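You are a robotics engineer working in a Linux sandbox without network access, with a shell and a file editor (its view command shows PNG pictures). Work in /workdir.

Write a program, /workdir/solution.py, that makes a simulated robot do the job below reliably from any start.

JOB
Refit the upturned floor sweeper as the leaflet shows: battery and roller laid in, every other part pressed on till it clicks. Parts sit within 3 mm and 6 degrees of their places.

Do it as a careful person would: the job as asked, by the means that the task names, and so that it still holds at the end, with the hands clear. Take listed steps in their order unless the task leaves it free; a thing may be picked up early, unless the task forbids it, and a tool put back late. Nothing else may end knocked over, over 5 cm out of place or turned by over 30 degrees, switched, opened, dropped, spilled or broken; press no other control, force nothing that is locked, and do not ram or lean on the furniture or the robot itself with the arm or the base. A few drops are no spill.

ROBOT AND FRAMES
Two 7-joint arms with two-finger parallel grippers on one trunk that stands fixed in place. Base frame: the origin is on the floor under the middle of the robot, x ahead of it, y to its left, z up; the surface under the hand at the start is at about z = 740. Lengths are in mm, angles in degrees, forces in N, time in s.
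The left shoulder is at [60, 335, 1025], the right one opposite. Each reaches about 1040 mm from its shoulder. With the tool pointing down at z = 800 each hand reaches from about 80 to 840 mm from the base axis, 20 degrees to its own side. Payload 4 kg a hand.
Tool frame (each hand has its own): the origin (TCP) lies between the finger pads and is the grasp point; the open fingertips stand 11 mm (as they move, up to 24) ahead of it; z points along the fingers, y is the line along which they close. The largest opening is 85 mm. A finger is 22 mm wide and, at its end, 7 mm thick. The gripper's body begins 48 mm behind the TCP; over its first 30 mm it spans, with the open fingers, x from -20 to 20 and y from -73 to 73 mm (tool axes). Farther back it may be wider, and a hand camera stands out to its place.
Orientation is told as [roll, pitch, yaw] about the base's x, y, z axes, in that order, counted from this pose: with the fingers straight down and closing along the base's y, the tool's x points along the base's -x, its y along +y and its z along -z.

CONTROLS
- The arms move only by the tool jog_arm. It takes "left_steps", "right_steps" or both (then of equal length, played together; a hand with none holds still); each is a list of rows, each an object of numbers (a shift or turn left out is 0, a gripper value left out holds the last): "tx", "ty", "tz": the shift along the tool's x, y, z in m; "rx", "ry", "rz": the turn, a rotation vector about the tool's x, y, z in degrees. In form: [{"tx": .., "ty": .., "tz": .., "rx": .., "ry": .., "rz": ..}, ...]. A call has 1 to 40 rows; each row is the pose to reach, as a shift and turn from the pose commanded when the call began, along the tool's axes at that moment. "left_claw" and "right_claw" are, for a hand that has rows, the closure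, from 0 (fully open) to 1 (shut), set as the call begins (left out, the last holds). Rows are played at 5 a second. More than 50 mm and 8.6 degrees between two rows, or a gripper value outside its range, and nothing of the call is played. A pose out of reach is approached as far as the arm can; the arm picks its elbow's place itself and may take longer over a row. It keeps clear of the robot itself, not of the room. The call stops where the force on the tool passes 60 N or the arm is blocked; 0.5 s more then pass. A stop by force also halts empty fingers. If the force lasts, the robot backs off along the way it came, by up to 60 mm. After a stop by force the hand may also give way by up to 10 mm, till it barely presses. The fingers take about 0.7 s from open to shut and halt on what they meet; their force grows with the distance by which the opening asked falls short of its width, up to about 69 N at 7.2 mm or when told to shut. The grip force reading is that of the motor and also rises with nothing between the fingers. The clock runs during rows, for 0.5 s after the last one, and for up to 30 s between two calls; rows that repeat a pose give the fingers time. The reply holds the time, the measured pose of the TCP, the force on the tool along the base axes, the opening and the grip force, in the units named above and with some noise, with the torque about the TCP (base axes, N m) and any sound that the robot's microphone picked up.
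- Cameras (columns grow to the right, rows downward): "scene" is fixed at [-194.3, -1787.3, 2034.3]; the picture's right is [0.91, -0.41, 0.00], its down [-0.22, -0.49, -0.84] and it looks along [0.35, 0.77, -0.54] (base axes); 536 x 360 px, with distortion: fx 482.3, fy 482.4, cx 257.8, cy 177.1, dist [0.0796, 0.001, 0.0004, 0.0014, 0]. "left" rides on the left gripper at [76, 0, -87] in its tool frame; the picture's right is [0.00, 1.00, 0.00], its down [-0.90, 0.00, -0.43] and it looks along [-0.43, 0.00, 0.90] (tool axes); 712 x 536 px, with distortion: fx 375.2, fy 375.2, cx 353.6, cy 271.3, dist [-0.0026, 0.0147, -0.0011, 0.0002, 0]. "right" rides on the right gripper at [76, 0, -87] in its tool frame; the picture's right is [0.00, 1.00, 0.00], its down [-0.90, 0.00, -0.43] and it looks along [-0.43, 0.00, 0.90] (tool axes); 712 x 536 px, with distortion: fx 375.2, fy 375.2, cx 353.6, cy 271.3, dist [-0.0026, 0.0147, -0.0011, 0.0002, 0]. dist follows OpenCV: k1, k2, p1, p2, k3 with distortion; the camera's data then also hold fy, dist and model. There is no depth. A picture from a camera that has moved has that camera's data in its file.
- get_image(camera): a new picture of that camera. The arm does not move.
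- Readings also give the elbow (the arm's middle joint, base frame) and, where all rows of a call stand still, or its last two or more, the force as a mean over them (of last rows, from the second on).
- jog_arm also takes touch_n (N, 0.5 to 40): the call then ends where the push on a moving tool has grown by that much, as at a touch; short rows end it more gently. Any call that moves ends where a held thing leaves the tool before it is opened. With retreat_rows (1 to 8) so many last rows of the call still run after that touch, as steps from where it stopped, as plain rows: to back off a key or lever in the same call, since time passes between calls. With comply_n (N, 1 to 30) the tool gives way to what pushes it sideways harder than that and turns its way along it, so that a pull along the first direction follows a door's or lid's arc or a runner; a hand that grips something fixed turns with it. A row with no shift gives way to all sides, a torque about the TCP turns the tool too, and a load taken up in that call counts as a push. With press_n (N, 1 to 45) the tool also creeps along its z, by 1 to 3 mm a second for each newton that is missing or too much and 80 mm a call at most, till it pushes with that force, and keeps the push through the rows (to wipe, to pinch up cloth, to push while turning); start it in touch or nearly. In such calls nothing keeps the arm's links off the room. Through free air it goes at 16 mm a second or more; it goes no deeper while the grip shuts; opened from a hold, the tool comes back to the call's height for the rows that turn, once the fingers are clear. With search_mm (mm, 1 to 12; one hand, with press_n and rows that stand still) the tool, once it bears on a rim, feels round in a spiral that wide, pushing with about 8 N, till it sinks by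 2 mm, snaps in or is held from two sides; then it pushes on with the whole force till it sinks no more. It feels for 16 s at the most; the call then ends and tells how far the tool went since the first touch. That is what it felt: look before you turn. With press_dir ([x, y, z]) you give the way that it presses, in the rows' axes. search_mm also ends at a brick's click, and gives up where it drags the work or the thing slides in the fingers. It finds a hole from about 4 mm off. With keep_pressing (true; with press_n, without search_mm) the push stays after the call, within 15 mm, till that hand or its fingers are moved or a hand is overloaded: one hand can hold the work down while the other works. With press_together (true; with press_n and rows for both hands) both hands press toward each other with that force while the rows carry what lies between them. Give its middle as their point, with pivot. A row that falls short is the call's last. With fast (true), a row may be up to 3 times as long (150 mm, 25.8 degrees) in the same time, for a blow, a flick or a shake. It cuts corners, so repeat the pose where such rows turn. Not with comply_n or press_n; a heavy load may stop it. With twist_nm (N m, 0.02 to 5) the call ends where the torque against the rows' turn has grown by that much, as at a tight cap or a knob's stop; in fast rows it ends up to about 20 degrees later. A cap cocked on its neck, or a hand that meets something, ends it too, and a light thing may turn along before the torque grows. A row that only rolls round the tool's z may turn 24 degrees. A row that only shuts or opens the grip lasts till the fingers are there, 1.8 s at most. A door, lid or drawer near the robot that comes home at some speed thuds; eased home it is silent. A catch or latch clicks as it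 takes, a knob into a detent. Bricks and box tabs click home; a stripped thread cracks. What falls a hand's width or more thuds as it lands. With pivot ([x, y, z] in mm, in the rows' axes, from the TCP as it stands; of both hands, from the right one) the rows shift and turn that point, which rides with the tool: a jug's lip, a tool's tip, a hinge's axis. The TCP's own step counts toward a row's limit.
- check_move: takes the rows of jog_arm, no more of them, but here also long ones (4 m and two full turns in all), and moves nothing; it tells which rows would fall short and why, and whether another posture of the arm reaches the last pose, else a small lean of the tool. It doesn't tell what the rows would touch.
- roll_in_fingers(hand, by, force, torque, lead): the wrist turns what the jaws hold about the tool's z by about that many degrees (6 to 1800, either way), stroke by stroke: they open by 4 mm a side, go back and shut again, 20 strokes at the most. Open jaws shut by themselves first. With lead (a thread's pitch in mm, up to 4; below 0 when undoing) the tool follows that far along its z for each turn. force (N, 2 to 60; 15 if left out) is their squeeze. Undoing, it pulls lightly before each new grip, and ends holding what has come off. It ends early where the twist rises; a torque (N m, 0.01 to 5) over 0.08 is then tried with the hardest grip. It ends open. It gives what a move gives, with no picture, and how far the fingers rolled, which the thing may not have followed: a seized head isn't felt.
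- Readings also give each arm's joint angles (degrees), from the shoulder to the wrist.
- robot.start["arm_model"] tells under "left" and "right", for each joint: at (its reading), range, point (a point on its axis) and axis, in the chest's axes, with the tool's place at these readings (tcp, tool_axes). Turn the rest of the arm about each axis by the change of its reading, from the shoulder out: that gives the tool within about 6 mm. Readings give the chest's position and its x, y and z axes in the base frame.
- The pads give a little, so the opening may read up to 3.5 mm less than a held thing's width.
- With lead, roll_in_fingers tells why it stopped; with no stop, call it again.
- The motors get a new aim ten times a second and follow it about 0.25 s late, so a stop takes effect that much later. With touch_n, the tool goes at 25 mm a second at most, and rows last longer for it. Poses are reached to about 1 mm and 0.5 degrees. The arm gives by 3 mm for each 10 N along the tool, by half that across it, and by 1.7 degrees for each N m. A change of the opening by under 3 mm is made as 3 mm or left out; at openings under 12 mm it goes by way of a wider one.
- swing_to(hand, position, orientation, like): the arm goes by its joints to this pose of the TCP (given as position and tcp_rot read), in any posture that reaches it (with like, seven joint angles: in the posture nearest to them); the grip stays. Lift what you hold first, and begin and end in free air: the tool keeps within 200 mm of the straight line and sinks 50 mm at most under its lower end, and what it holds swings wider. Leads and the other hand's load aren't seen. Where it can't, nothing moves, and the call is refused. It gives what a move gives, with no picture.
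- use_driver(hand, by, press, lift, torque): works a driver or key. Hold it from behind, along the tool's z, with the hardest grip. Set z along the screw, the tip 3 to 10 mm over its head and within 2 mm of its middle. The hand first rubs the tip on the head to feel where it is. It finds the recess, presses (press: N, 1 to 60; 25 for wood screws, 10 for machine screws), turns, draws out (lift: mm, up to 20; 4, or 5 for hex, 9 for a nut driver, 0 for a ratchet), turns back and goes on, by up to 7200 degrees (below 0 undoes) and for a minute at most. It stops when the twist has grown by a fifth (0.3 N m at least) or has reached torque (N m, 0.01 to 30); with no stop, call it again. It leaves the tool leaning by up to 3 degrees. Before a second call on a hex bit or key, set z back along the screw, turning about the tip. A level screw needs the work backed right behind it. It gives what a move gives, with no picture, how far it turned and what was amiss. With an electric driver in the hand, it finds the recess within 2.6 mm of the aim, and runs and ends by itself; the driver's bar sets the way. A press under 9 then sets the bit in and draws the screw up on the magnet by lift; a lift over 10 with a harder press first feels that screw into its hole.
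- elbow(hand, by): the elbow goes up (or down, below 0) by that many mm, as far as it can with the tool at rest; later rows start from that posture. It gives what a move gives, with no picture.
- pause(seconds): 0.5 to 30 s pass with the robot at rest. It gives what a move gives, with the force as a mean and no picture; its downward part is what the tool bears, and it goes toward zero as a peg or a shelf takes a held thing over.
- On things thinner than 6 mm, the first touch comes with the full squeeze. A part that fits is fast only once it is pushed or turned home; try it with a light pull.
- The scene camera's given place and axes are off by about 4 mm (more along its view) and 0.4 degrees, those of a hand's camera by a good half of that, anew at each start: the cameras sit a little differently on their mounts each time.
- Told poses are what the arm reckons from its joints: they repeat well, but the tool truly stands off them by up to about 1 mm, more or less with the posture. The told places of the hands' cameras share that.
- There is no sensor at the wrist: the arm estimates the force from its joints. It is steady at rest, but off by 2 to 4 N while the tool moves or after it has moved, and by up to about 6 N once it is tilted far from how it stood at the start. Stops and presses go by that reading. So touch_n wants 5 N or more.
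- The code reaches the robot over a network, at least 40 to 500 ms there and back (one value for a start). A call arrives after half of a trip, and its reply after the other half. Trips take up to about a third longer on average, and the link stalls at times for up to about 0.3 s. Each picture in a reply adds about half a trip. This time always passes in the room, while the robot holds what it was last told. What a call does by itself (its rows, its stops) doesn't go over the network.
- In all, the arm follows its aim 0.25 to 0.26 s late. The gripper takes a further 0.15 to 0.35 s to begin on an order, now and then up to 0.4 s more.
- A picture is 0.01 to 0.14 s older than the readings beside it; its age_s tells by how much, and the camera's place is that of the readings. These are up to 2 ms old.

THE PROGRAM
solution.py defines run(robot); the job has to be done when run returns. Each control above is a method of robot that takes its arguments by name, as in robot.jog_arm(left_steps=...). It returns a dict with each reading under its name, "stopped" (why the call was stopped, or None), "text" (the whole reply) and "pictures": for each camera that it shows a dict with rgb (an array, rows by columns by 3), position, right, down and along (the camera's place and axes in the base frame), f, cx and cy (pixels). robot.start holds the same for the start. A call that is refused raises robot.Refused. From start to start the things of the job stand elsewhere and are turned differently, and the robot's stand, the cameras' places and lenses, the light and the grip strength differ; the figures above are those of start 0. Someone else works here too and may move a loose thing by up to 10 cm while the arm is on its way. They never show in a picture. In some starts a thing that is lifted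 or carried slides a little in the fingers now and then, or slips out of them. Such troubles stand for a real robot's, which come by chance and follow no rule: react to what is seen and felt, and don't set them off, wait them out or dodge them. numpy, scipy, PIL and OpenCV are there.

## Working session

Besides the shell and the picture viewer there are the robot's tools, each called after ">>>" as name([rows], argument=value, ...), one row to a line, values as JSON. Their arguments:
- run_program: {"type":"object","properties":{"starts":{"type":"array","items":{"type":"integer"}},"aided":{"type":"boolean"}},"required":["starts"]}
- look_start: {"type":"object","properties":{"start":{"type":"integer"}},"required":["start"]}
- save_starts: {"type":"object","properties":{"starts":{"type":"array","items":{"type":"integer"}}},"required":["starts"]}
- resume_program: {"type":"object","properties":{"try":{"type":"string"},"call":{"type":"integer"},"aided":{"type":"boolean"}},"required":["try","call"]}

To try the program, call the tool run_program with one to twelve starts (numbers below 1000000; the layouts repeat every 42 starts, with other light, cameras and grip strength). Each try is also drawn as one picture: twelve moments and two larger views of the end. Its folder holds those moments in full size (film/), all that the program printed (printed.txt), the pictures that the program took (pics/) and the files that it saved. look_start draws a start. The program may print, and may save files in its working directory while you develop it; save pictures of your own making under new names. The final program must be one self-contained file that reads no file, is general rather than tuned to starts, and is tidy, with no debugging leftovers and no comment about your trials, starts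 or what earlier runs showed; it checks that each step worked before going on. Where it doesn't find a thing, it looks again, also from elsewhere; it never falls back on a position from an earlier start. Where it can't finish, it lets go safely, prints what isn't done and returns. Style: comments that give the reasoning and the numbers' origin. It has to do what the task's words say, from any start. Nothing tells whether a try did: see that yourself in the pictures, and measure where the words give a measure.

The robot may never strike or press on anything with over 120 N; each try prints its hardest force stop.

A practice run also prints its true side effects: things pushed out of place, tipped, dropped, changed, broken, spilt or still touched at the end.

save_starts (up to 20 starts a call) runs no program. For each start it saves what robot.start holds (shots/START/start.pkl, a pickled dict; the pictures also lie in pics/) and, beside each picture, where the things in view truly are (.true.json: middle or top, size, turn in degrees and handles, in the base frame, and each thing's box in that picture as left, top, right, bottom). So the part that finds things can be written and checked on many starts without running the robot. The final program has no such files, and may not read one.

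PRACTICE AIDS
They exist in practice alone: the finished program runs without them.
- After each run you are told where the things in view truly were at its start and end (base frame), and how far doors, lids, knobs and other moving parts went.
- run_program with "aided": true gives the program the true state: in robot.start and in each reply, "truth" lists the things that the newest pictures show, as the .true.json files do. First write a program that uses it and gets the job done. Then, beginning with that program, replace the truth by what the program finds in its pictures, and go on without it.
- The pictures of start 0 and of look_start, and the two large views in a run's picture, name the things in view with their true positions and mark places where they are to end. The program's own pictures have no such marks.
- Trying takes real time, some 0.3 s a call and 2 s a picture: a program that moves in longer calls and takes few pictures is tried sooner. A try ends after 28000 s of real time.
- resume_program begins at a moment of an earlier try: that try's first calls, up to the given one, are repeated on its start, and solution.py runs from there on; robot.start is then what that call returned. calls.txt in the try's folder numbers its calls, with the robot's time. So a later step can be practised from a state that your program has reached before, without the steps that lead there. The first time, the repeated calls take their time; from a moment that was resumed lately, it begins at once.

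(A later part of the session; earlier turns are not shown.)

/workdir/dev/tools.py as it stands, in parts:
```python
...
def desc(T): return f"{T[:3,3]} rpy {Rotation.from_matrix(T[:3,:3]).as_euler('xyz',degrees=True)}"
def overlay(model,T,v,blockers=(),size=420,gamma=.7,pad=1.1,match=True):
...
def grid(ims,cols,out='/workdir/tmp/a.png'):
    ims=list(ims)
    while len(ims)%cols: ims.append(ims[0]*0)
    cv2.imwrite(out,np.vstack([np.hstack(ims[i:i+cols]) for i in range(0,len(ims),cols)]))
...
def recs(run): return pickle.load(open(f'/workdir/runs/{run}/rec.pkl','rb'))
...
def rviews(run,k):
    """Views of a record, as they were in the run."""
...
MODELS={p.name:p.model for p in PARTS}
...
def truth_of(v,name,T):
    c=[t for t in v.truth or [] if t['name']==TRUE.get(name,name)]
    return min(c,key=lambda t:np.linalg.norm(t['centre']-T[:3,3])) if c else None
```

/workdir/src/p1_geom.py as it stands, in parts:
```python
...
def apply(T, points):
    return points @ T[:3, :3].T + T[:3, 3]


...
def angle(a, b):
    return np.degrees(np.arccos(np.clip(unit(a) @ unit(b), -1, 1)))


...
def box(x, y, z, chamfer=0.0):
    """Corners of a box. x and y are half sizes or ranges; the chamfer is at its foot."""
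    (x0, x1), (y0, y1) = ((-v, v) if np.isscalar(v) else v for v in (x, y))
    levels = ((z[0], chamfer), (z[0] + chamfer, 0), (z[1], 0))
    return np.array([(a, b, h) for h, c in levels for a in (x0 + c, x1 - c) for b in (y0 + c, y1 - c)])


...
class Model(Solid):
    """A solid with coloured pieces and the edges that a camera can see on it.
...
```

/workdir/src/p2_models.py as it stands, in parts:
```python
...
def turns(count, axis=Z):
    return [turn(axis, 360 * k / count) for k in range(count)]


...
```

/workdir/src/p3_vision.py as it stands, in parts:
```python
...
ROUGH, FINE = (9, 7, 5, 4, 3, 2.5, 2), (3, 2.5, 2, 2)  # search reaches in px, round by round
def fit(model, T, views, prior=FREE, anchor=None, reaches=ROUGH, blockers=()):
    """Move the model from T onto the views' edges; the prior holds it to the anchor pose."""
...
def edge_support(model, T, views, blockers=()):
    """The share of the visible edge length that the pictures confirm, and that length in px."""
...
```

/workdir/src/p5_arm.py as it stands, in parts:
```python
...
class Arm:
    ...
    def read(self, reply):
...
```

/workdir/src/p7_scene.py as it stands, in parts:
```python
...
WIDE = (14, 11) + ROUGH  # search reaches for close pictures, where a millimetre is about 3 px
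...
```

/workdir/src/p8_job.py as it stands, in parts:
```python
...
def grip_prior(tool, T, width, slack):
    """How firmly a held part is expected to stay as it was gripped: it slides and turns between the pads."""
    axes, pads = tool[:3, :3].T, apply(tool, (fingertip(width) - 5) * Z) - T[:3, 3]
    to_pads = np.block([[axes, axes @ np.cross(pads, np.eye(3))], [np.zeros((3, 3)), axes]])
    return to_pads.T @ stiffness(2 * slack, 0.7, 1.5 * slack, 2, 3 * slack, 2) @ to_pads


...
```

```bash
cd /workdir; cat dev/build.sh dev/log.py dev/tools.py dev/t25.py dev/sum.py dev/sh.sh; ls runs; ls dev; ls runs/016_start3 | head -20
```

```text
#!/bin/bash
# dev build: with logging; "final": without
cd /workdir
if [ "$1" = final ]; then cat src/p*.py | grep -v '# DEV$' > solution.py; else cat src/p*.py dev/log.py $1 > solution.py; fi
python -m pyflakes solution.py 2>/dev/null; python -c "compile(open('solution.py').read(),'s','exec')"; wc -l solution.py


import pickle, time as _time
_LOG = []
def _fmt(a):
    if isinstance(a, np.ndarray) and a.shape == (4, 4):
        return f"<{np.round(a[:3,3],1).tolist()} {np.round(Rotation.from_matrix(a[:3,:3]).as_euler('xyz',degrees=True),1).tolist()}>"
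    if isinstance(a, (np.ndarray, tuple)): return str(np.round(np.array(a, float), 1).tolist())
    if isinstance(a, (float, np.floating)): return f"{a:.2f}"
    return str(a)
def note(*a):
    if not _LOG: return
    _LOG[0].write("# " + " ".join(map(_fmt, a)) + "\n"); _LOG[0].flush()
_REC = []
def record(kind, views=None, **k):
    if not _LOG: return
    if views is not None: k.update(views=[dict(n=v.n, told=v.told, tool=v.tool, error=v.camera.error.copy(), white=v.camera.white.copy()) for v in views])
    _REC.append((kind, _LOG[1]._n, k)); pickle.dump(_REC, open("rec.pkl", "wb"))
class Logged:
    def __init__(self, robot):
        self._r, self.start, self.Refused, self._n = robot, robot.start, robot.Refused, 0
        _LOG[:] = [open("log.txt", "w"), self]
        pickle.dump(robot.start, open("start.pkl", "wb"))
    def __getattr__(self, name):
        def call(**k):
            r = getattr(self._r, name)(**k); self._n += 1
            side = "left" if "left_steps" in k or k.get("camera") == "left" or k.get("hand") == "left" else "right"
            line = f"{self._n} {name} {side[0]} " + " ".join(f"{a}={len(v) if a.endswith('steps') else _fmt(tuple(v)) if isinstance(v, list) else _fmt(v)}" for a, v in k.items()).replace("left_", "").replace("right_", "")
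            if side + "_position" in r:
                line += f" t={r['time']} p={r[side+'_position']} r={r[side+'_tcp_rot']} F={r[side+'_contact_force']} w={r[side+'_width']} j={[round(x) for x in r[side+'_joint angles'][3:]]}"
            extra = {a: v for a, v in r.items() if a not in self.start and a not in ("truth", "taken") and "allow a turn" not in a and "mean force" not in a}
            if r.get("stopped"): line += f" STOP {r['stopped']}"
            if extra: line += f" {extra}"
            if name == "check_move": line += r["text"]
            if name == "get_image":
                pickle.dump((side, r["pictures"][side], r.get("truth")), open(f"v{self._n}.pkl", "wb"))
            if "search_mm" in k: line += " | " + " ".join(l for l in r["text"].splitlines() if not l.startswith(("left", "right_", "time", "chest", "right joints")))
            _LOG[0].write(line + "\n"); _LOG[0].flush()
            return r
        return call
import glob,pickle,time,sys,json
for _f in sorted(glob.glob('/workdir/src/p*.py')): exec(compile(open(_f).read(),_f,'exec'))
np.set_printoptions(precision=2,suppress=True,linewidth=160)
def tool_of(d,h): return pose(d[h+'_position'],Rotation.from_euler('xyz',d[h+'_tcp_rot'],degrees=True).as_matrix())@DOWN
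STARTS=(2,3,5,7,10,13,14,17,22,27,29,30)
def survey(s,keep=None):
    d=pickle.load(open(f'/workdir/runs/010_start{s}/survey.pkl','rb'))
    cams={h:Camera(p,t) for h,p,t,w,_ in d[:2]}
    V=[View(p,cams[h],w) for i,(h,p,t,w,_) in enumerate(d) if keep is None or i in keep]
    truth={(x['name'],tuple(x['centre'])):x for e in d for x in (e[4] or [])}
    return V,list(truth.values()),cams
def desc(T): return f"{T[:3,3]} rpy {Rotation.from_matrix(T[:3,:3]).as_euler('xyz',degrees=True)}"
def overlay(model,T,v,blockers=(),size=420,gamma=.7,pad=1.1,match=True):
    c=v.pixels(apply(T,model.middle[None]))[0]; dist=np.linalg.norm(apply(T,model.middle)-v.frame[:3,3])
    r=model.radius*pad*v.focal[0]/dist+6; k=size/2/r
    A=np.array([[k,0,size/2-k*c[0]],[0,k,size/2-k*c[1]]])
    im=cv2.warpAffine((255*v.rgb[...,::-1]**gamma).astype(np.uint8),A,(size,size),flags=cv2.INTER_CUBIC)
    for o in outlines(model,T,[v],blockers):
        o.match(T,2.5); px=v.pixels(apply(T,o.points))*k+A[:,2]
        for p,s,g in zip(px,o.strength,o.gap):
            col=(0,255,0) if s>.4 and abs(g)<.7 else (0,220,255) if s>.4 and abs(g)<1.5 else (0,0,255)
            cv2.circle(im,tuple(int(x) for x in p*16),16,col,-1,cv2.LINE_AA,4)
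    return im
def grid(ims,cols,out='/workdir/tmp/a.png'):
    ims=list(ims)
    while len(ims)%cols: ims.append(ims[0]*0)
    cv2.imwrite(out,np.vstack([np.hstack(ims[i:i+cols]) for i in range(0,len(ims),cols)]))
def note(*a): pass

class FakeRobot:
    pass
def runviews(run,upto=27):
    """Rebuild cameras and scene from a run's survey pictures."""
    import re,os
    s=int(run.split('start')[1])%42
    lines=open(f'/workdir/runs/{run}/log.txt').read().splitlines()
    widths={};w={'l':85,'r':85};tools={};last={}
    for l in lines:
        m=re.match(r'(\d+) (\w+) (\w) ',l)
        if not m: continue
        k=re.search(r' p=(\[.*?\]) r=(\[.*?\]) .* w=([\d.]+)',l)
        if k: w[m[3]]=float(k[3]); last[m[3]]=pose(eval(k[1]),Rotation.from_euler('xyz',eval(k[2]),degrees=True).as_matrix())@DOWN
        if m[2]=='get_image': widths[int(m[1])]=w[m[3]]; tools[int(m[1])]=last.get(m[3])
    cams={};V={};truth={}
    st=pickle.load(open(f'/workdir/runs/{run}/start.pkl','rb')) if os.path.exists(f'/workdir/runs/{run}/start.pkl') else pickle.load(open(f'/workdir/shots/{s}/start.pkl','rb'))
    for h in('left','right'): cams[h]=Camera(st['pictures'][h],tool_of(st,h))
    for n in widths:
        side,p,tr=pickle.load(open(f'/workdir/runs/{run}/v{n}.pkl','rb'))
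        V[n]=View(p,cams[side],widths[n]); truth[n]=tr
    sc=Scene(); sv=[View(st['pictures'][h],cams[h],85) for h in cams]+[v for n,v in V.items() if n<upto]
    sc.calibrate(sv)
    return V,sc,truth,sv
def record(*a,**k): pass
def recs(run): return pickle.load(open(f'/workdir/runs/{run}/rec.pkl','rb'))
def rpy(p,r): return pose(p,Rotation.from_euler('xyz',r,degrees=True).as_matrix())
def rviews(run,k):
    """Views of a record, as they were in the run."""
    st=pickle.load(open(f'/workdir/runs/{run}/start.pkl','rb')); out=[]
    for i,d in enumerate(k['views']):
        side,p,tr=pickle.load(open(f'/workdir/runs/{run}/v{d["n"]}.pkl','rb'))
        cam=Camera(st['pictures'][side],tool_of(st,side)); cam.error=d['error']; cam.white=d['white']
        v=View(p,cam,k['width'] if i==0 else 85); v.move(d['told']@inv(v.told)); v.truth=tr; v.n=d['n']
        if i: v.hands.append((hand_solid(round(k['width'])),out[0].tool))
        out.append(v)
    return out
MODELS={p.name:p.model for p in PARTS}
TRUE={'battery':'battery pack','roller':'brush roller'}
def truth_of(v,name,T):
    c=[t for t in v.truth or [] if t['name']==TRUE.get(name,name)]
    return min(c,key=lambda t:np.linalg.norm(t['centre']-T[:3,3])) if c else None
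exec(open('/workdir/dev/tools.py').read())
run=sys.argv[1]; lo,hi=int(sys.argv[2]),int(sys.argv[3]); ims=[]
for kind,n,k in recs(run):
    if kind in('held','inspect') and lo<=n<=hi:
        V=rviews(run,k); m=MODELS[k['name']]
        print(kind,n,desc(k['T']),truth_of(V[-1],k['name'],k['T']))
        ims+=[overlay(m,k['T'],v,size=int(sys.argv[4]) if len(sys.argv)>4 else 390,gamma=.5) for v in V]
grid(ims,4 if len(sys.argv)<5 else 2)
import sys,re,glob
for d in sorted(glob.glob(f'/workdir/runs/{sys.argv[1]}*')):
    L=open(d+'/log.txt').read().splitlines(); print('==',d.split('/')[-1], open(d+'/printed.txt').read().strip()[-300:])
    n=0;line=''
    for l in L:
        m=re.match(r'(\d+) ',l)
        if m:
            n=m[1]
            h=re.search(r"'heard': '(.*?)'",l)
            if h: line+=f" [{h[1]}{'' if 'press_n' not in l else re.search('press_n=(..)',l)[1]}]"
            if 'STOP' in l and 'as was asked' not in l: line+=' STOP('+l.split('STOP')[1].split(':')[1][:45]+')'
            if 'arm can' in l: line+=' REACH'
            continue
        w=l.split()
        def nums(s): return [float(x) for x in re.findall(r'-?\d+\.?\d*',s)]
        if w[1]=='route':
            print(line); v=nums(l); line=f"{n:>3} {w[2][:5]}{w[3][:3] if w[3] not in('left','right') else ''} {'L' if ' left' in l else 'R'} w{v[0]:.0f} tilt({v[4]:.0f},{v[5]:.0f})"
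        elif w[1]=='held': v=nums(l); line+=f" h{max(v[:2]):.2f}"+(f"({','.join(f'{x:.0f}' for x in v[2:])})" if max(map(abs,v[2:5]))>2 or max(map(abs,v[5:]))>4 else '')
        elif w[1] in('down','searched'): v=nums(l); line+=f" {w[1][0]}{-v[2]:.1f}"
        elif w[1]=='state':
            v=nums(l)
            if max(map(abs,v[:3]))<15: line+=f" S({','.join(f'{x:.1f}' if i<3 else f'{x:.0f}' for i,x in enumerate(v))})"
        elif w[1] in('TROUBLE','UNTANGLE'): line+=f' !{n}:'+l[10:70]
        elif w[1]=='sweeper' and nums(l)[0]<0.6: line+=f' sw{nums(l)[0]}'
        elif w[1]=='found' and int(n)>27: line+=' f('+l[8:40].split('<')[0]+')'
    print(line)
#!/bin/bash
# sh.sh run from to : compact log
sed -n "/^$2 /,/^$3 /p" /workdir/runs/$1/log.txt | sed -e 's/jog_arm //; s/steps=/n/; s/ el=[0-9]*//; s/, /,/g; s/press_dir=[^ ]* //; s/get_image . camera=.*/IMG/; s/stopped in row/row/; s/the force on the tool changed by as much as was asked.*/TOUCH/; s/ t=[0-9.]*//' | cut -c1-${4:-210}
002_start1
004_start1
005_start1
006_start1
007_start1
008_start0
009_start24
010_start10
010_start13
010_start14
010_start17
010_start2
010_start22
010_start27
010_start29
010_start3
010_start30
010_start5
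010_start7
011_start10
011_start2
011_start5
012_start10
012_start2
012_start5
013_start2
014_start10
014_start2
014_start3
014_start5
015_start3
016_start0
016_start1
016_start10
016_start2
016_start3
016_start5
build.sh
cam0.py
kin0.py
lib0.py
log.py
mont.py
mv0.py
sh.sh
side.py
sum.py
t1.py
t10.py
t11.py
t12.py
t13.py
t14.py
t15.py
t16.py
t17.py
t18.py
t19.py
t2.py
t20.py
t21.py
t22.py
t23.py
t24.py
t25.py
t3.py
t4.py
t5.py
t6.py
t7.py
t8.py
t9.py
tab.py
tab2.py
tools.py
x1.py
x2.py
x3.py
calls.txt
film
film.png
log.txt
pics
printed.txt
rec.pkl
solution.py
start.pkl
v104.pkl
v106.pkl
v108.pkl
v11.pkl
v112.pkl
v114.pkl
v116.pkl
v118.pkl
v120.pkl
v122.pkl
v125.pkl
```

```bash
cd /workdir; python dev/sum.py 016 | cut -c1-220 | head -300
```

```text
== 016_start0 

 26 batte L w30 tilt(0,14) h0.81 d0.1 S(0.3,0.8,-0.6,1,-0,0)
 44 battecov R w11 tilt(-1,15) h0.62 d1.7 [snap30] S(-0.0,0.1,0.6,0,0,-0)
 66 rolle L w33 tilt(-2,-0) h0.70 d-0.7 S(0.5,0.7,0.1,-0,0,0)
 84 rollegua R w57 tilt(-0,-0) h0.78 d1.9 [snap30] S(0.0,-0.2,0.6,0,0,-0)
104 driveuni L w61 tilt(0,-30) d5.8
115 driveuni L w20 tilt(0,60) h0.68(-0,-0,2,0,-1,-0) h0.67 d1.1 [snap45] S(0.1,0.7,0.3,-0,0,0)
141 driveuni R w61 tilt(1,-30) d3.6
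152 driveuni R w20 tilt(-0,60) !157: [40.6, 78.8, 63.9, 107.6, 25.6, -4.4, -110.3] h0.71 d1.5 [snap30] S(-0.3,0.5,0.5,-0,-1,0)
173 ballcas L w34 tilt(-0,25) STOP( the held thing left the tool; the commanded ) !180:the ball castor slipped out of the fingers f(1 ball castor 0.74 )
188 ballcas L w34 tilt(-9,-4) h0.68 d14.3 h0.66 d1.8 [snap45] S(-0.1,0.9,0.7,5,1,-0)
216 sidebru R w25 tilt(1,15) h0.64 h0.62 d3.9 h0.63 d3.6 s1.7 [snap45] S(0.1,-0.0,0.2,0,0,3)
249 sidebru L w25 tilt(1,15) h0.65 h0.65 d2.6 [snap30] S(-0.1,-0.0,-0.1,0,1,-1)
== 016_start1 

 26 batte L w30 tilt(-0,0) h0.78 d-0.1 S(0.5,-0.0,-0.4,0,-0,-0)
 46 battecov R w11 tilt(-2,-0) h0.58 d1.4 [snap30] S(0.0,0.0,-0.3,-1,2,0)
 67 rolle L w33 tilt(-2,0) h0.62 h0.63 d1.0 S(-0.3,0.6,-0.7,0,-1,0)
 93 rollegua R w57 tilt(-12,-6) h0.76 STOP( the held thing left the tool; the commanded ) !106:the roller guard slipped out of the fingers f(1 roller guard 0.00 ) f(1 roller guard 0.36 ) f(1 roller guard 0.81 ) S(0.4,0.1
170 driveuni L w20 tilt(0,0) h0.66 d0.9 [snap45] S(-0.7,1.5,0.5,1,2,-0)
192 driveuni R w61 tilt(-1,-30) d3.6
204 driveuni R w20 tilt(-0,-60) h0.69 d0.9 [snap30] S(0.2,0.5,1.4,-0,-1,-0)
227 ballcas L w34 tilt(-7,46) d4.2
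239 ballcas L w34 tilt(-0,30) h0.58 d2.3 [snap30] S(0.6,0.4,0.6,2,-3,0)
258 sidebru L w25 tilt(1,1) h0.61 d2.0 [snap30] S(-0.0,0.2,-0.2,-0,0,-0)
277 sidebru R w25 tilt(-1,0) h0.57 d1.1 [snap45] S(0.0,-0.2,-0.1,1,-0,0)
== 016_start10 
 f(2 None 0.81 ) f(1 None 0.62 ) f(1 roller guard 0.85 ) f(1 roller 0.81 ) f(2 side brush 0.80 ) f(1 battery 0.80 ) f(2 drive unit 0.79 ) f(1 battery cover 0.78 ) f(1 ball castor 0.80 )
 28 batte L w30 tilt(-0,-0) h0.74 d-0.1 S(0.7,0.4,-0.3,0,-0,0)
 47 battecov R w11 tilt(-2,0) h0.57(-3,1,1,-2,2,0) h0.58 d5.8 h0.56 d5.9 STOP( it sank and bears again, or is held from two) s1.0 [snap30] S(0.0,0.5,0.4,-1,0,-0)
 80 rolle L w33 tilt(-3,0) h0.66 h0.64 d0.1 S(0.7,-0.7,0.5,0,0,0)
101 rollegua R w57 tilt(-12,-6) h0.80 d2.1 [snap45] S(0.1,-0.2,0.7,-0,-0,0)
127 driveuni R w20 tilt(0,0) h0.67 d1.2 [snap45] S(-0.1,0.7,1.0,0,1,-0)
152 driveuni L w61 tilt(-0,-30) d4.1
163 driveuni L w20 tilt(-1,60) h0.64 d0.8 [snap30] S(0.4,0.6,0.4,0,0,-0)
182 ballcas L w34 tilt(0,-2) h0.61 h0.56 d1.7 [snap45] S(-0.2,0.6,0.3,4,1,1)
208 sidebru R w25 tilt(-0,0) h0.59 d1.6 [snap30] S(-0.0,-0.1,-0.0,0,-0,0)
228 sidebru L w25 tilt(1,-0) h0.62 d1.3 [snap45] S(-0.1,0.0,-0.3,-0,0,-0)
== 016_start2 

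 26 batte L w30 tilt(0,-1) h0.73 d0.1 S(0.2,0.7,-0.4,0,-0,-0)
 46 battecov R w11 tilt(-0,1) h0.56 d1.3 [snap30] S(-0.1,-0.2,-0.1,0,-1,0)
 68 rolle L w33 tilt(31,0) h0.63 d-0.0 S(0.1,-0.5,-0.2,-0,0,-0)
 89 rollegua R w57 tilt(-0,-0) h0.74 d2.1 [snap30] S(0.0,-0.1,0.7,0,0,-0)
112 driveuni L w61 tilt(-0,-30) d4.1
123 driveuni L w20 tilt(0,-60) h0.62 d1.2 [snap45] S(0.3,0.5,0.4,-0,1,0)
147 driveuni R w20 tilt(-0,0) h0.64 d0.7 [snap30] S(-0.1,0.4,0.7,-0,2,0)
169 ballcas L w34 tilt(6,46) d3.8
180 ballcas L w34 tilt(0,-30) h0.69 h0.68 d1.1 S(-0.1,-0.2,1.2,-2,-1,0) [snap45] S(0.2,-0.1,0.4,-0,-1,-1)
218 sidebru L w25 tilt(-0,-0) h0.61 d1.4 [snap45] S(-0.1,-0.0,-0.2,0,0,-0)
241 sidebru R w25 tilt(-2,-0) h0.58 d1.3 S(-0.5,0.0,1.2,0,-0,-1) [snap45] S(-0.1,-0.1,-0.0,0,0,-1)
== 016_start3 

 26 batte L w30 tilt(-0,-0) h0.77 d-0.5 S(0.4,-0.3,-0.3,-0,-0,-0)
 46 battecov R w11 tilt(2,0) h0.57 d1.6 [snap30] S(-0.1,-0.2,-0.0,1,-1,0)
 67 rolle L w33 tilt(-2,14) h0.64 d-0.5 S(0.0,-0.3,0.4,0,0,0)
 88 rollegua R w57 tilt(0,-0) h0.77 STOP( the held thing left the tool; the commanded ) !99:the roller guard slipped out of the fingers f(1 roller guard 0.00 ) f(1 roller guard 0.29 ) f(1 roller guard 0.77 ) S(-0.4,-0.2,
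162 driveuni L w61 tilt(-1,-30) d4.2
172 driveuni L w20 tilt(1,60) !174:the drive unit is not where it was f(1 drive unit 0.64 )
181 driveuni L w20 tilt(-0,60) h0.70(2,1,2,-0,0,0) d1.2 [snap30] S(-0.0,0.8,0.3,0,-1,0)
204 driveuni R w61 tilt(-1,-30) d8.8
215 driveuni R w20 tilt(-1,-60) h0.73(3,0,5,-0,4,-0) h0.68 d1.6 [snap30] S(0.7,0.5,1.1,-0,1,-0)
238 ballcas L w34 tilt(0,-32) d5.4
249 ballcas L w34 tilt(1,-31) h0.71(3,1,-2,-1,3,-1) h0.71 d1.8 S(0.0,-0.1,0.5,-3,2,0) [snap45] S(0.1,0.0,0.1,1,-0,1)
289 sidebru R w25 tilt(-1,-1) h0.58 d1.7 [snap45] S(-0.0,-0.2,-0.0,0,-0,-0)
310 sidebru L w25 tilt(-0,0) h0.60 d1.2 [snap30] S(0.1,0.5,0.6,3,2,0)
== 016_start5 

 26 batte L w30 tilt(-0,-1) h0.75 d-0.2 S(0.4,-0.5,-0.2,0,-0,-0)
 45 battecov R w11 tilt(1,14) h0.65 h0.63 d1.7 [snap30] S(0.0,0.1,-0.1,-0,-2,-0)
 71 rolle L w33 tilt(-7,15) d3.1
 82 rolle L w33 tilt(-30,0) STOP( the held thing left the tool; the commanded ) !88:the roller slipped out of the fingers f(1 roller 0.78 )
 96 rolle L w33 tilt(-2,-0) h0.56 d-0.0 S(0.1,-0.1,0.3,-0,1,-0)
113 rollegua R w57 tilt(-0,0) STOP( the held thing left the tool; the commanded ) !121:the roller guard slipped out of the fingers f(1 roller guard 0.81 )
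129 rollegua R w57 tilt(-8,-3) h0.79 d1.9 [snap30] S(0.0,-0.2,0.7,0,0,-0)
148 driveuni L w61 tilt(-1,-30) !151:the drive unit is not where it was f(1 drive unit 0.81 )
157 driveuni L w61 tilt(-0,-30) d4.2
167 driveuni L w20 tilt(0,-60) h0.64 d1.1 [snap30] S(0.3,0.5,0.2,-0,1,0)
190 driveuni R w61 tilt(-1,-30) d3.1
202 driveuni R w20 tilt(0,-60) h0.71 d1.3 [snap30] S(0.4,0.1,0.8,-1,1,0)
222 ballcas L w34 tilt(-0,12) h0.61(0,0,-0,-0,-7,0) h0.63 d1.0 [snap45] S(0.0,0.6,0.2,4,1,-0)
250 sidebru R w25 tilt(1,-1) h0.65(2,-0,-2,4,4,-1) h0.68 d0.9 [snap45] S(-0.1,-0.3,-0.0,-0,-1,-1)
278 sidebru L w25 tilt(0,-1) !279:the right arm did not get through: None
279 sidebru L w25 tilt(0,-1) h0.65 d1.1 [snap30] S(0.1,-0.1,0.0,-0,-0,0)
```

```bash
cd /workdir; cat > dev/t26.py <<'EOF'
exec(open('/workdir/dev/tools.py').read())
run=sys.argv[1]
R=recs(run)
for kind,n,k in R:
    if kind=='held':
        V=rviews(run,k)
        print(n,k['name'],desc(k['T'])); print('   ',truth_of(V[0],k['name'],k['T'])); print('   ',[t for t in V[0].truth if 'sweeper' in t['name']])
        if n>70: break
EOF
OMP_NUM_THREADS=1 python dev/t26.py 016_start10; OMP_NUM_THREADS=1 python dev/t25.py 016_start3 310 340 520
```

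```text
38 battery [595.37  58.09 820.88] rpy [ -0.02  -0.29 -88.22]
    {'name': 'battery pack', 'centre': [595.0, 58.0, 839.0], 'size': [72.0, 38.0, 36.0], 'yaw': -88.0, 'tilt': 0, 'foot_top_z': [821.0, 857.0]}
    [{'name': 'floor sweeper', 'centre': [535.0, 56.0, 775.0], 'size': [300.0, 300.0, 70.0], 'yaw': -89.0, 'tilt': 0, 'foot_top_z': [740.0, 810.0]}, {'name': 'sweeper leaflet', 'centre': [842.0, 138.0, 873.0], 'size': [420.0, 193.0, 265.0], 'yaw': -101.0, 'tilt': 0, 'foot_top_z': [740.0, 1005.0]}]
58 battery cover [596.14  54.24 825.64] rpy [-1.79 -2.09 91.49]
    {'name': 'battery cover', 'centre': [596.0, 57.0, 830.0], 'size': [86.0, 50.0, 19.0], 'yaw': -88.0, 'tilt': 1, 'foot_top_z': [820.0, 841.0]}
    [{'name': 'floor sweeper', 'centre': [535.0, 56.0, 775.0], 'size': [300.0, 300.0, 70.0], 'yaw': -89.0, 'tilt': 0, 'foot_top_z': [740.0, 810.0]}, {'name': 'sweeper leaflet', 'centre': [842.0, 138.0, 873.0], 'size': [420.0, 193.0, 265.0], 'yaw': -101.0, 'tilt': 0, 'foot_top_z': [740.0, 1005.0]}]
61 battery cover [594.86  56.75 819.64] rpy [-0.05 -0.21 91.55]
    {'name': 'battery cover', 'centre': [594.0, 59.0, 825.0], 'size': [86.0, 50.0, 19.0], 'yaw': -88.0, 'tilt': 2, 'foot_top_z': [814.0, 835.0]}
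    [{'name': 'floor sweeper', 'centre': [535.0, 56.0, 775.0], 'size': [300.0, 300.0, 70.0], 'yaw': -89.0, 'tilt': 0, 'foot_top_z': [740.0, 810.0]}, {'name': 'sweeper leaflet', 'centre': [842.0, 138.0, 873.0], 'size': [420.0, 193.0, 265.0], 'yaw': -101.0, 'tilt': 0, 'foot_top_z': [740.0, 1005.0]}]
67 battery cover [596.9   58.25 819.64] rpy [ 0.01 -0.76 91.61]
    {'name': 'battery cover', 'centre': [597.0, 61.0, 824.0], 'size': [86.0, 50.0, 19.0], 'yaw': -88.0, 'tilt': 1, 'foot_top_z': [814.0, 835.0]}
    [{'name': 'floor sweeper', 'centre': [535.0, 56.0, 775.0], 'size': [300.0, 300.0, 70.0], 'yaw': -89.0, 'tilt': 0, 'foot_top_z': [740.0, 810.0]}, {'name': 'sweeper leaflet', 'centre': [842.0, 138.0, 873.0], 'size': [420.0, 193.0, 265.0], 'yaw': -101.0, 'tilt': 0, 'foot_top_z': [740.0, 1005.0]}]
90 roller [520.77  55.95 834.48] rpy [ -3.05   2.2  -88.28]
    {'name': 'brush roller', 'centre': [521.0, 55.0, 833.0], 'size': [158.0, 33.0, 33.0], 'yaw': -88.0, 'tilt': 3, 'foot_top_z': [814.0, 852.0]}
    [{'name': 'floor sweeper', 'centre': [535.0, 56.0, 775.0], 'size': [300.0, 300.0, 70.0], 'yaw': -89.0, 'tilt': 0, 'foot_top_z': [740.0, 810.0]}, {'name': 'sweeper leaflet', 'centre': [842.0, 138.0, 873.0], 'size': [420.0, 193.0, 265.0], 'yaw': -101.0, 'tilt': 0, 'foot_top_z': [740.0, 1005.0]}]
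inspect 310 [ 661.86 -113.99  809.98] rpy [-0.07 -0.21 28.82] {'name': 'side brush', 'centre': [673.0, -115.0, 812.0], 'size': [82.0, 71.0, 23.0], 'yaw': -91.0, 'tilt': 0, 'foot_top_z': [800.0, 823.0]}
held 320 [664.9   65.87 829.33] rpy [  0.04  -0.03 148.63] {'name': 'side brush', 'centre': [676.0, 65.0, 830.0], 'size': [82.0, 71.0, 23.0], 'yaw': -91.0, 'tilt': 1, 'foot_top_z': [818.0, 842.0]}
inspect 331 [665.81  66.68 810.59] rpy [ -1.98  -2.92 149.11] {'name': 'side brush', 'centre': [676.0, 64.0, 812.0], 'size': [82.0, 71.0, 23.0], 'yaw': -99.0, 'tilt': 0, 'foot_top_z': [800.0, 823.0]}
```

View /workdir/tmp/a.png

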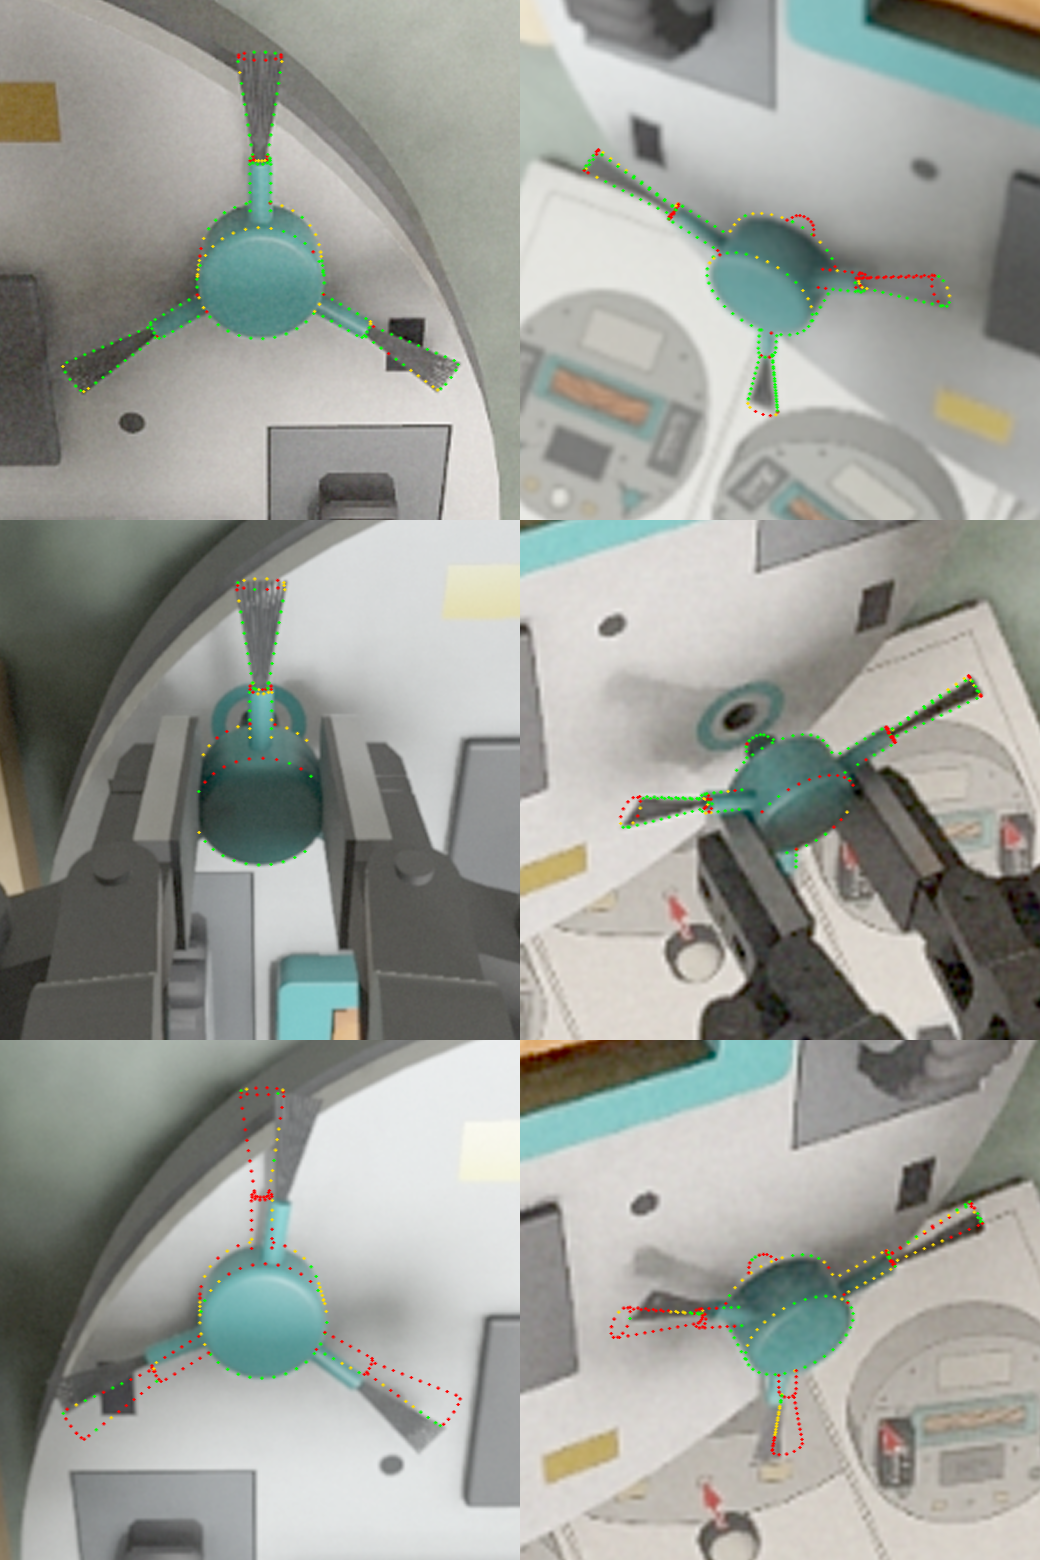

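```bash
cd /workdir; cat > dev/t27.py <<'EOF'
exec(open('/workdir/dev/tools.py').read())
ims=[]
for run,lo,hi in (('016_start10',58,58),('016_start0',44,66),('016_start2',60,70)):
  for kind,n,k in recs(run):
    if kind in('held','inspect') and lo<=n<=hi and k['name']=='battery cover':
        V=rviews(run,k); m=MODELS[k['name']]
        print(run,kind,n,desc(k['T']))
        ims+=[overlay(m,k['T'],v,size=400,gamma=.5) for v in V]
grid(ims,4)
EOF
OMP_NUM_THREADS=1 python dev/t27.py
```

```text
016_start10 held 58 [596.14  54.24 825.64] rpy [-1.79 -2.09 91.49]
016_start0 held 56 [707.75 -65.87 825.63] rpy [ 0.9  -0.29 94.86]
016_start0 inspect 66 [708.8  -65.93 810.63] rpy [ 0.32 -0.27 94.32]
016_start2 inspect 68 [643.08 -17.81 809.89] rpy [-1.18 -0.52 86.73]
```

View /workdir/tmp/a.png

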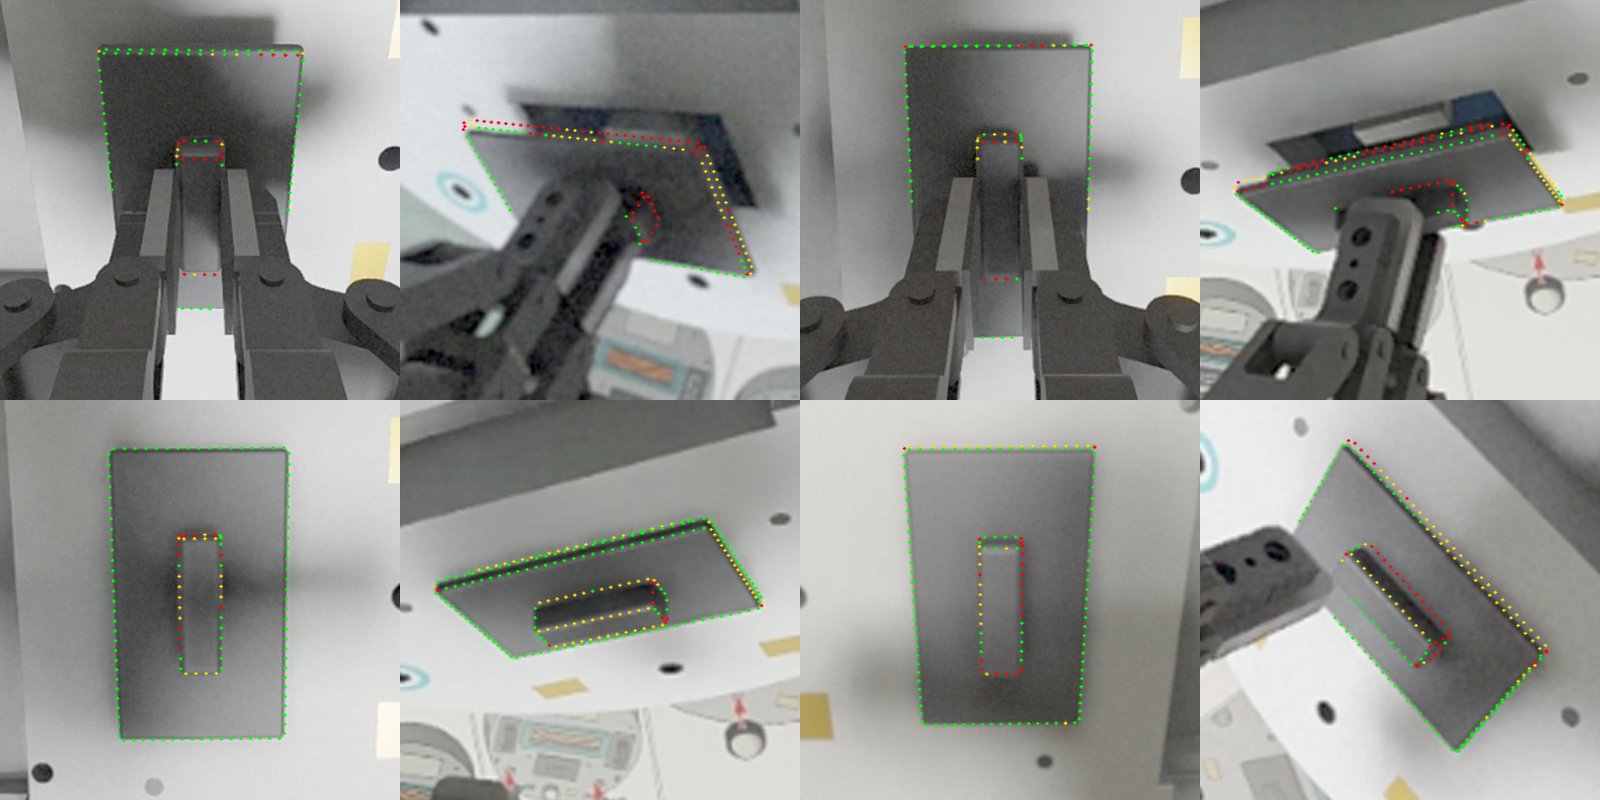

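```bash
cd /workdir; cat > dev/t28.py <<'EOF'
exec(open('/workdir/dev/tools.py').read())
name=sys.argv[1]
def bevelled(x,y,z,b):
    return np.array([(sx*(x-c),sy*(y-c),h) for h,c in ((z[0],b),(z[0]+b,0),(z[1]-b,0),(z[1],b)) for sx in(1,-1) for sy in (1,-1)])
variants={'now':MODELS[name]}
if name=='battery cover':
    lip=("grey", box(36, 19, (-6, 0), 2.0))
    variants['bev']=Model([lip,("grey",bevelled(43,25,(0,3),0.8)),("grey", box(19, 5.7, (3, 12.6)))], turns(2), peg=6)
    variants['bev2']=Model([lip,("grey",bevelled(43,25,(0,3),0.8)),("grey", bevelled(19, 5.7, (1, 12.8),0.8))], turns(2), peg=6)
    variants['bev3']=Model([lip,("grey",bevelled(43.2,25.2,(0,3),1)),("grey", bevelled(19, 5.8, (1, 13),1))], turns(2), peg=6)
for run in sorted(glob.glob('/workdir/runs/01[456]*/rec.pkl')):
  run=run.split('/')[-2]
  for kind,n,k in recs(run):
    if kind=='held' and k['name']==name:
        try: V=rviews(run,k)
        except Exception as e: continue
        t=truth_of(V[0],name,k['T'])
        if t is None: continue
        line=f"{run[:3]}_{run[9:]:2} {n:3}"
        for vn,m in variants.items():
            prior=grip_prior(V[0].tool,k['expected'],k['width'],1)
            fits=[fit(m,k['expected'],V,prior,reaches=r) for r in (FINE,WIDE)]
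            s=[edge_support(m,T,V)[0] for T in fits]; T=fits[int(s[1]>s[0]+.02)]
            c=apply(T,(m.corners.min(0)+m.corners.max(0))/2)-t['centre']
            line+=f" | {vn} {max(s):.2f} {np.round(c,1)} tilt {angle(T[:3,2],Z):.1f}/{t['tilt']}"
        print(line)
EOF
OMP_NUM_THREADS=1 python dev/t28.py 'battery cover'
```

```text
016_0   56 | now 0.62 [-0.2 -0.9 -0.1] tilt 0.9/2 | bev 0.61 [-0.2 -0.9  0.5] tilt 0.7/2 | bev2 0.64 [-0.2 -0.9  0.7] tilt 0.9/2 | bev3 0.64 [-0.3 -1.1  0.2] tilt 0.4/2
016_1   56 | now 0.58 [ 0.  -0.2 -0.2] tilt 1.9/1 | bev 0.62 [0.4 0.2 0.4] tilt 1.1/1 | bev2 0.67 [0.4 0.2 0.6] tilt 1.1/1 | bev3 0.67 [ 0.4 -0.1  0.3] tilt 1.1/1
016_10  58 | now 0.57 [ 0.  -2.9 -1.1] tilt 2.8/1 | bev 0.64 [-0.  -0.8  0.4] tilt 1.6/1 | bev2 0.68 [ 0.  -0.9  0.5] tilt 1.5/1 | bev3 0.67 [ 0.  -1.2  0.2] tilt 1.4/1
016_10  61 | now 0.58 [ 0.9 -2.3 -2.1] tilt 0.2/2 | bev 0.61 [ 0.9 -1.7 -1.1] tilt 0.4/2 | bev2 0.68 [ 0.9 -1.7 -1. ] tilt 0.4/2 | bev3 0.67 [ 0.8 -2.  -1.4] tilt 0.4/2
016_10  67 | now 0.56 [-0.1 -2.8 -1.1] tilt 0.8/1 | bev 0.60 [-0.1 -2.3 -0.1] tilt 0.6/1 | bev2 0.65 [-0.1 -2.3 -0. ] tilt 0.7/1 | bev3 0.64 [-0.1 -2.6 -0.4] tilt 0.3/1
016_2   57 | now 0.56 [-0.6 -0.7 -0.2] tilt 0.6/1 | bev 0.65 [-0.5 -0.4  0.7] tilt 0.9/1 | bev2 0.70 [-0.5 -0.4  0.8] tilt 0.8/1 | bev3 0.66 [-0.5 -0.1  0.5] tilt 0.8/1
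016_3   57 | now 0.57 [-0.7  0.  -0.5] tilt 0.4/1 | bev 0.69 [-0.6  0.3  0.3] tilt 0.3/1 | bev2 0.74 [-0.6  0.3  0.5] tilt 0.3/1 | bev3 0.70 [-0.5  0.6  0.2] tilt 0.5/1
016_5   55 | now 0.65 [ 0.3 -0.9  0.3] tilt 2.2/2 | bev 0.67 [ 0.2 -0.9  0.8] tilt 2.9/2 | bev2 0.70 [ 0.2 -0.8  0.9] tilt 3.0/2 | bev3 0.68 [ 0.2 -1.   0.6] tilt 3.0/2
016_5   58 | now 0.63 [ 0.5 -1.3  0.6] tilt 0.8/1 | bev 0.65 [ 0.5 -1.4  1.2] tilt 0.7/1 | bev2 0.66 [ 0.4 -1.3  1.2] tilt 1.1/1 | bev3 0.65 [ 0.4 -1.5  0.9] tilt 1.5/1
```

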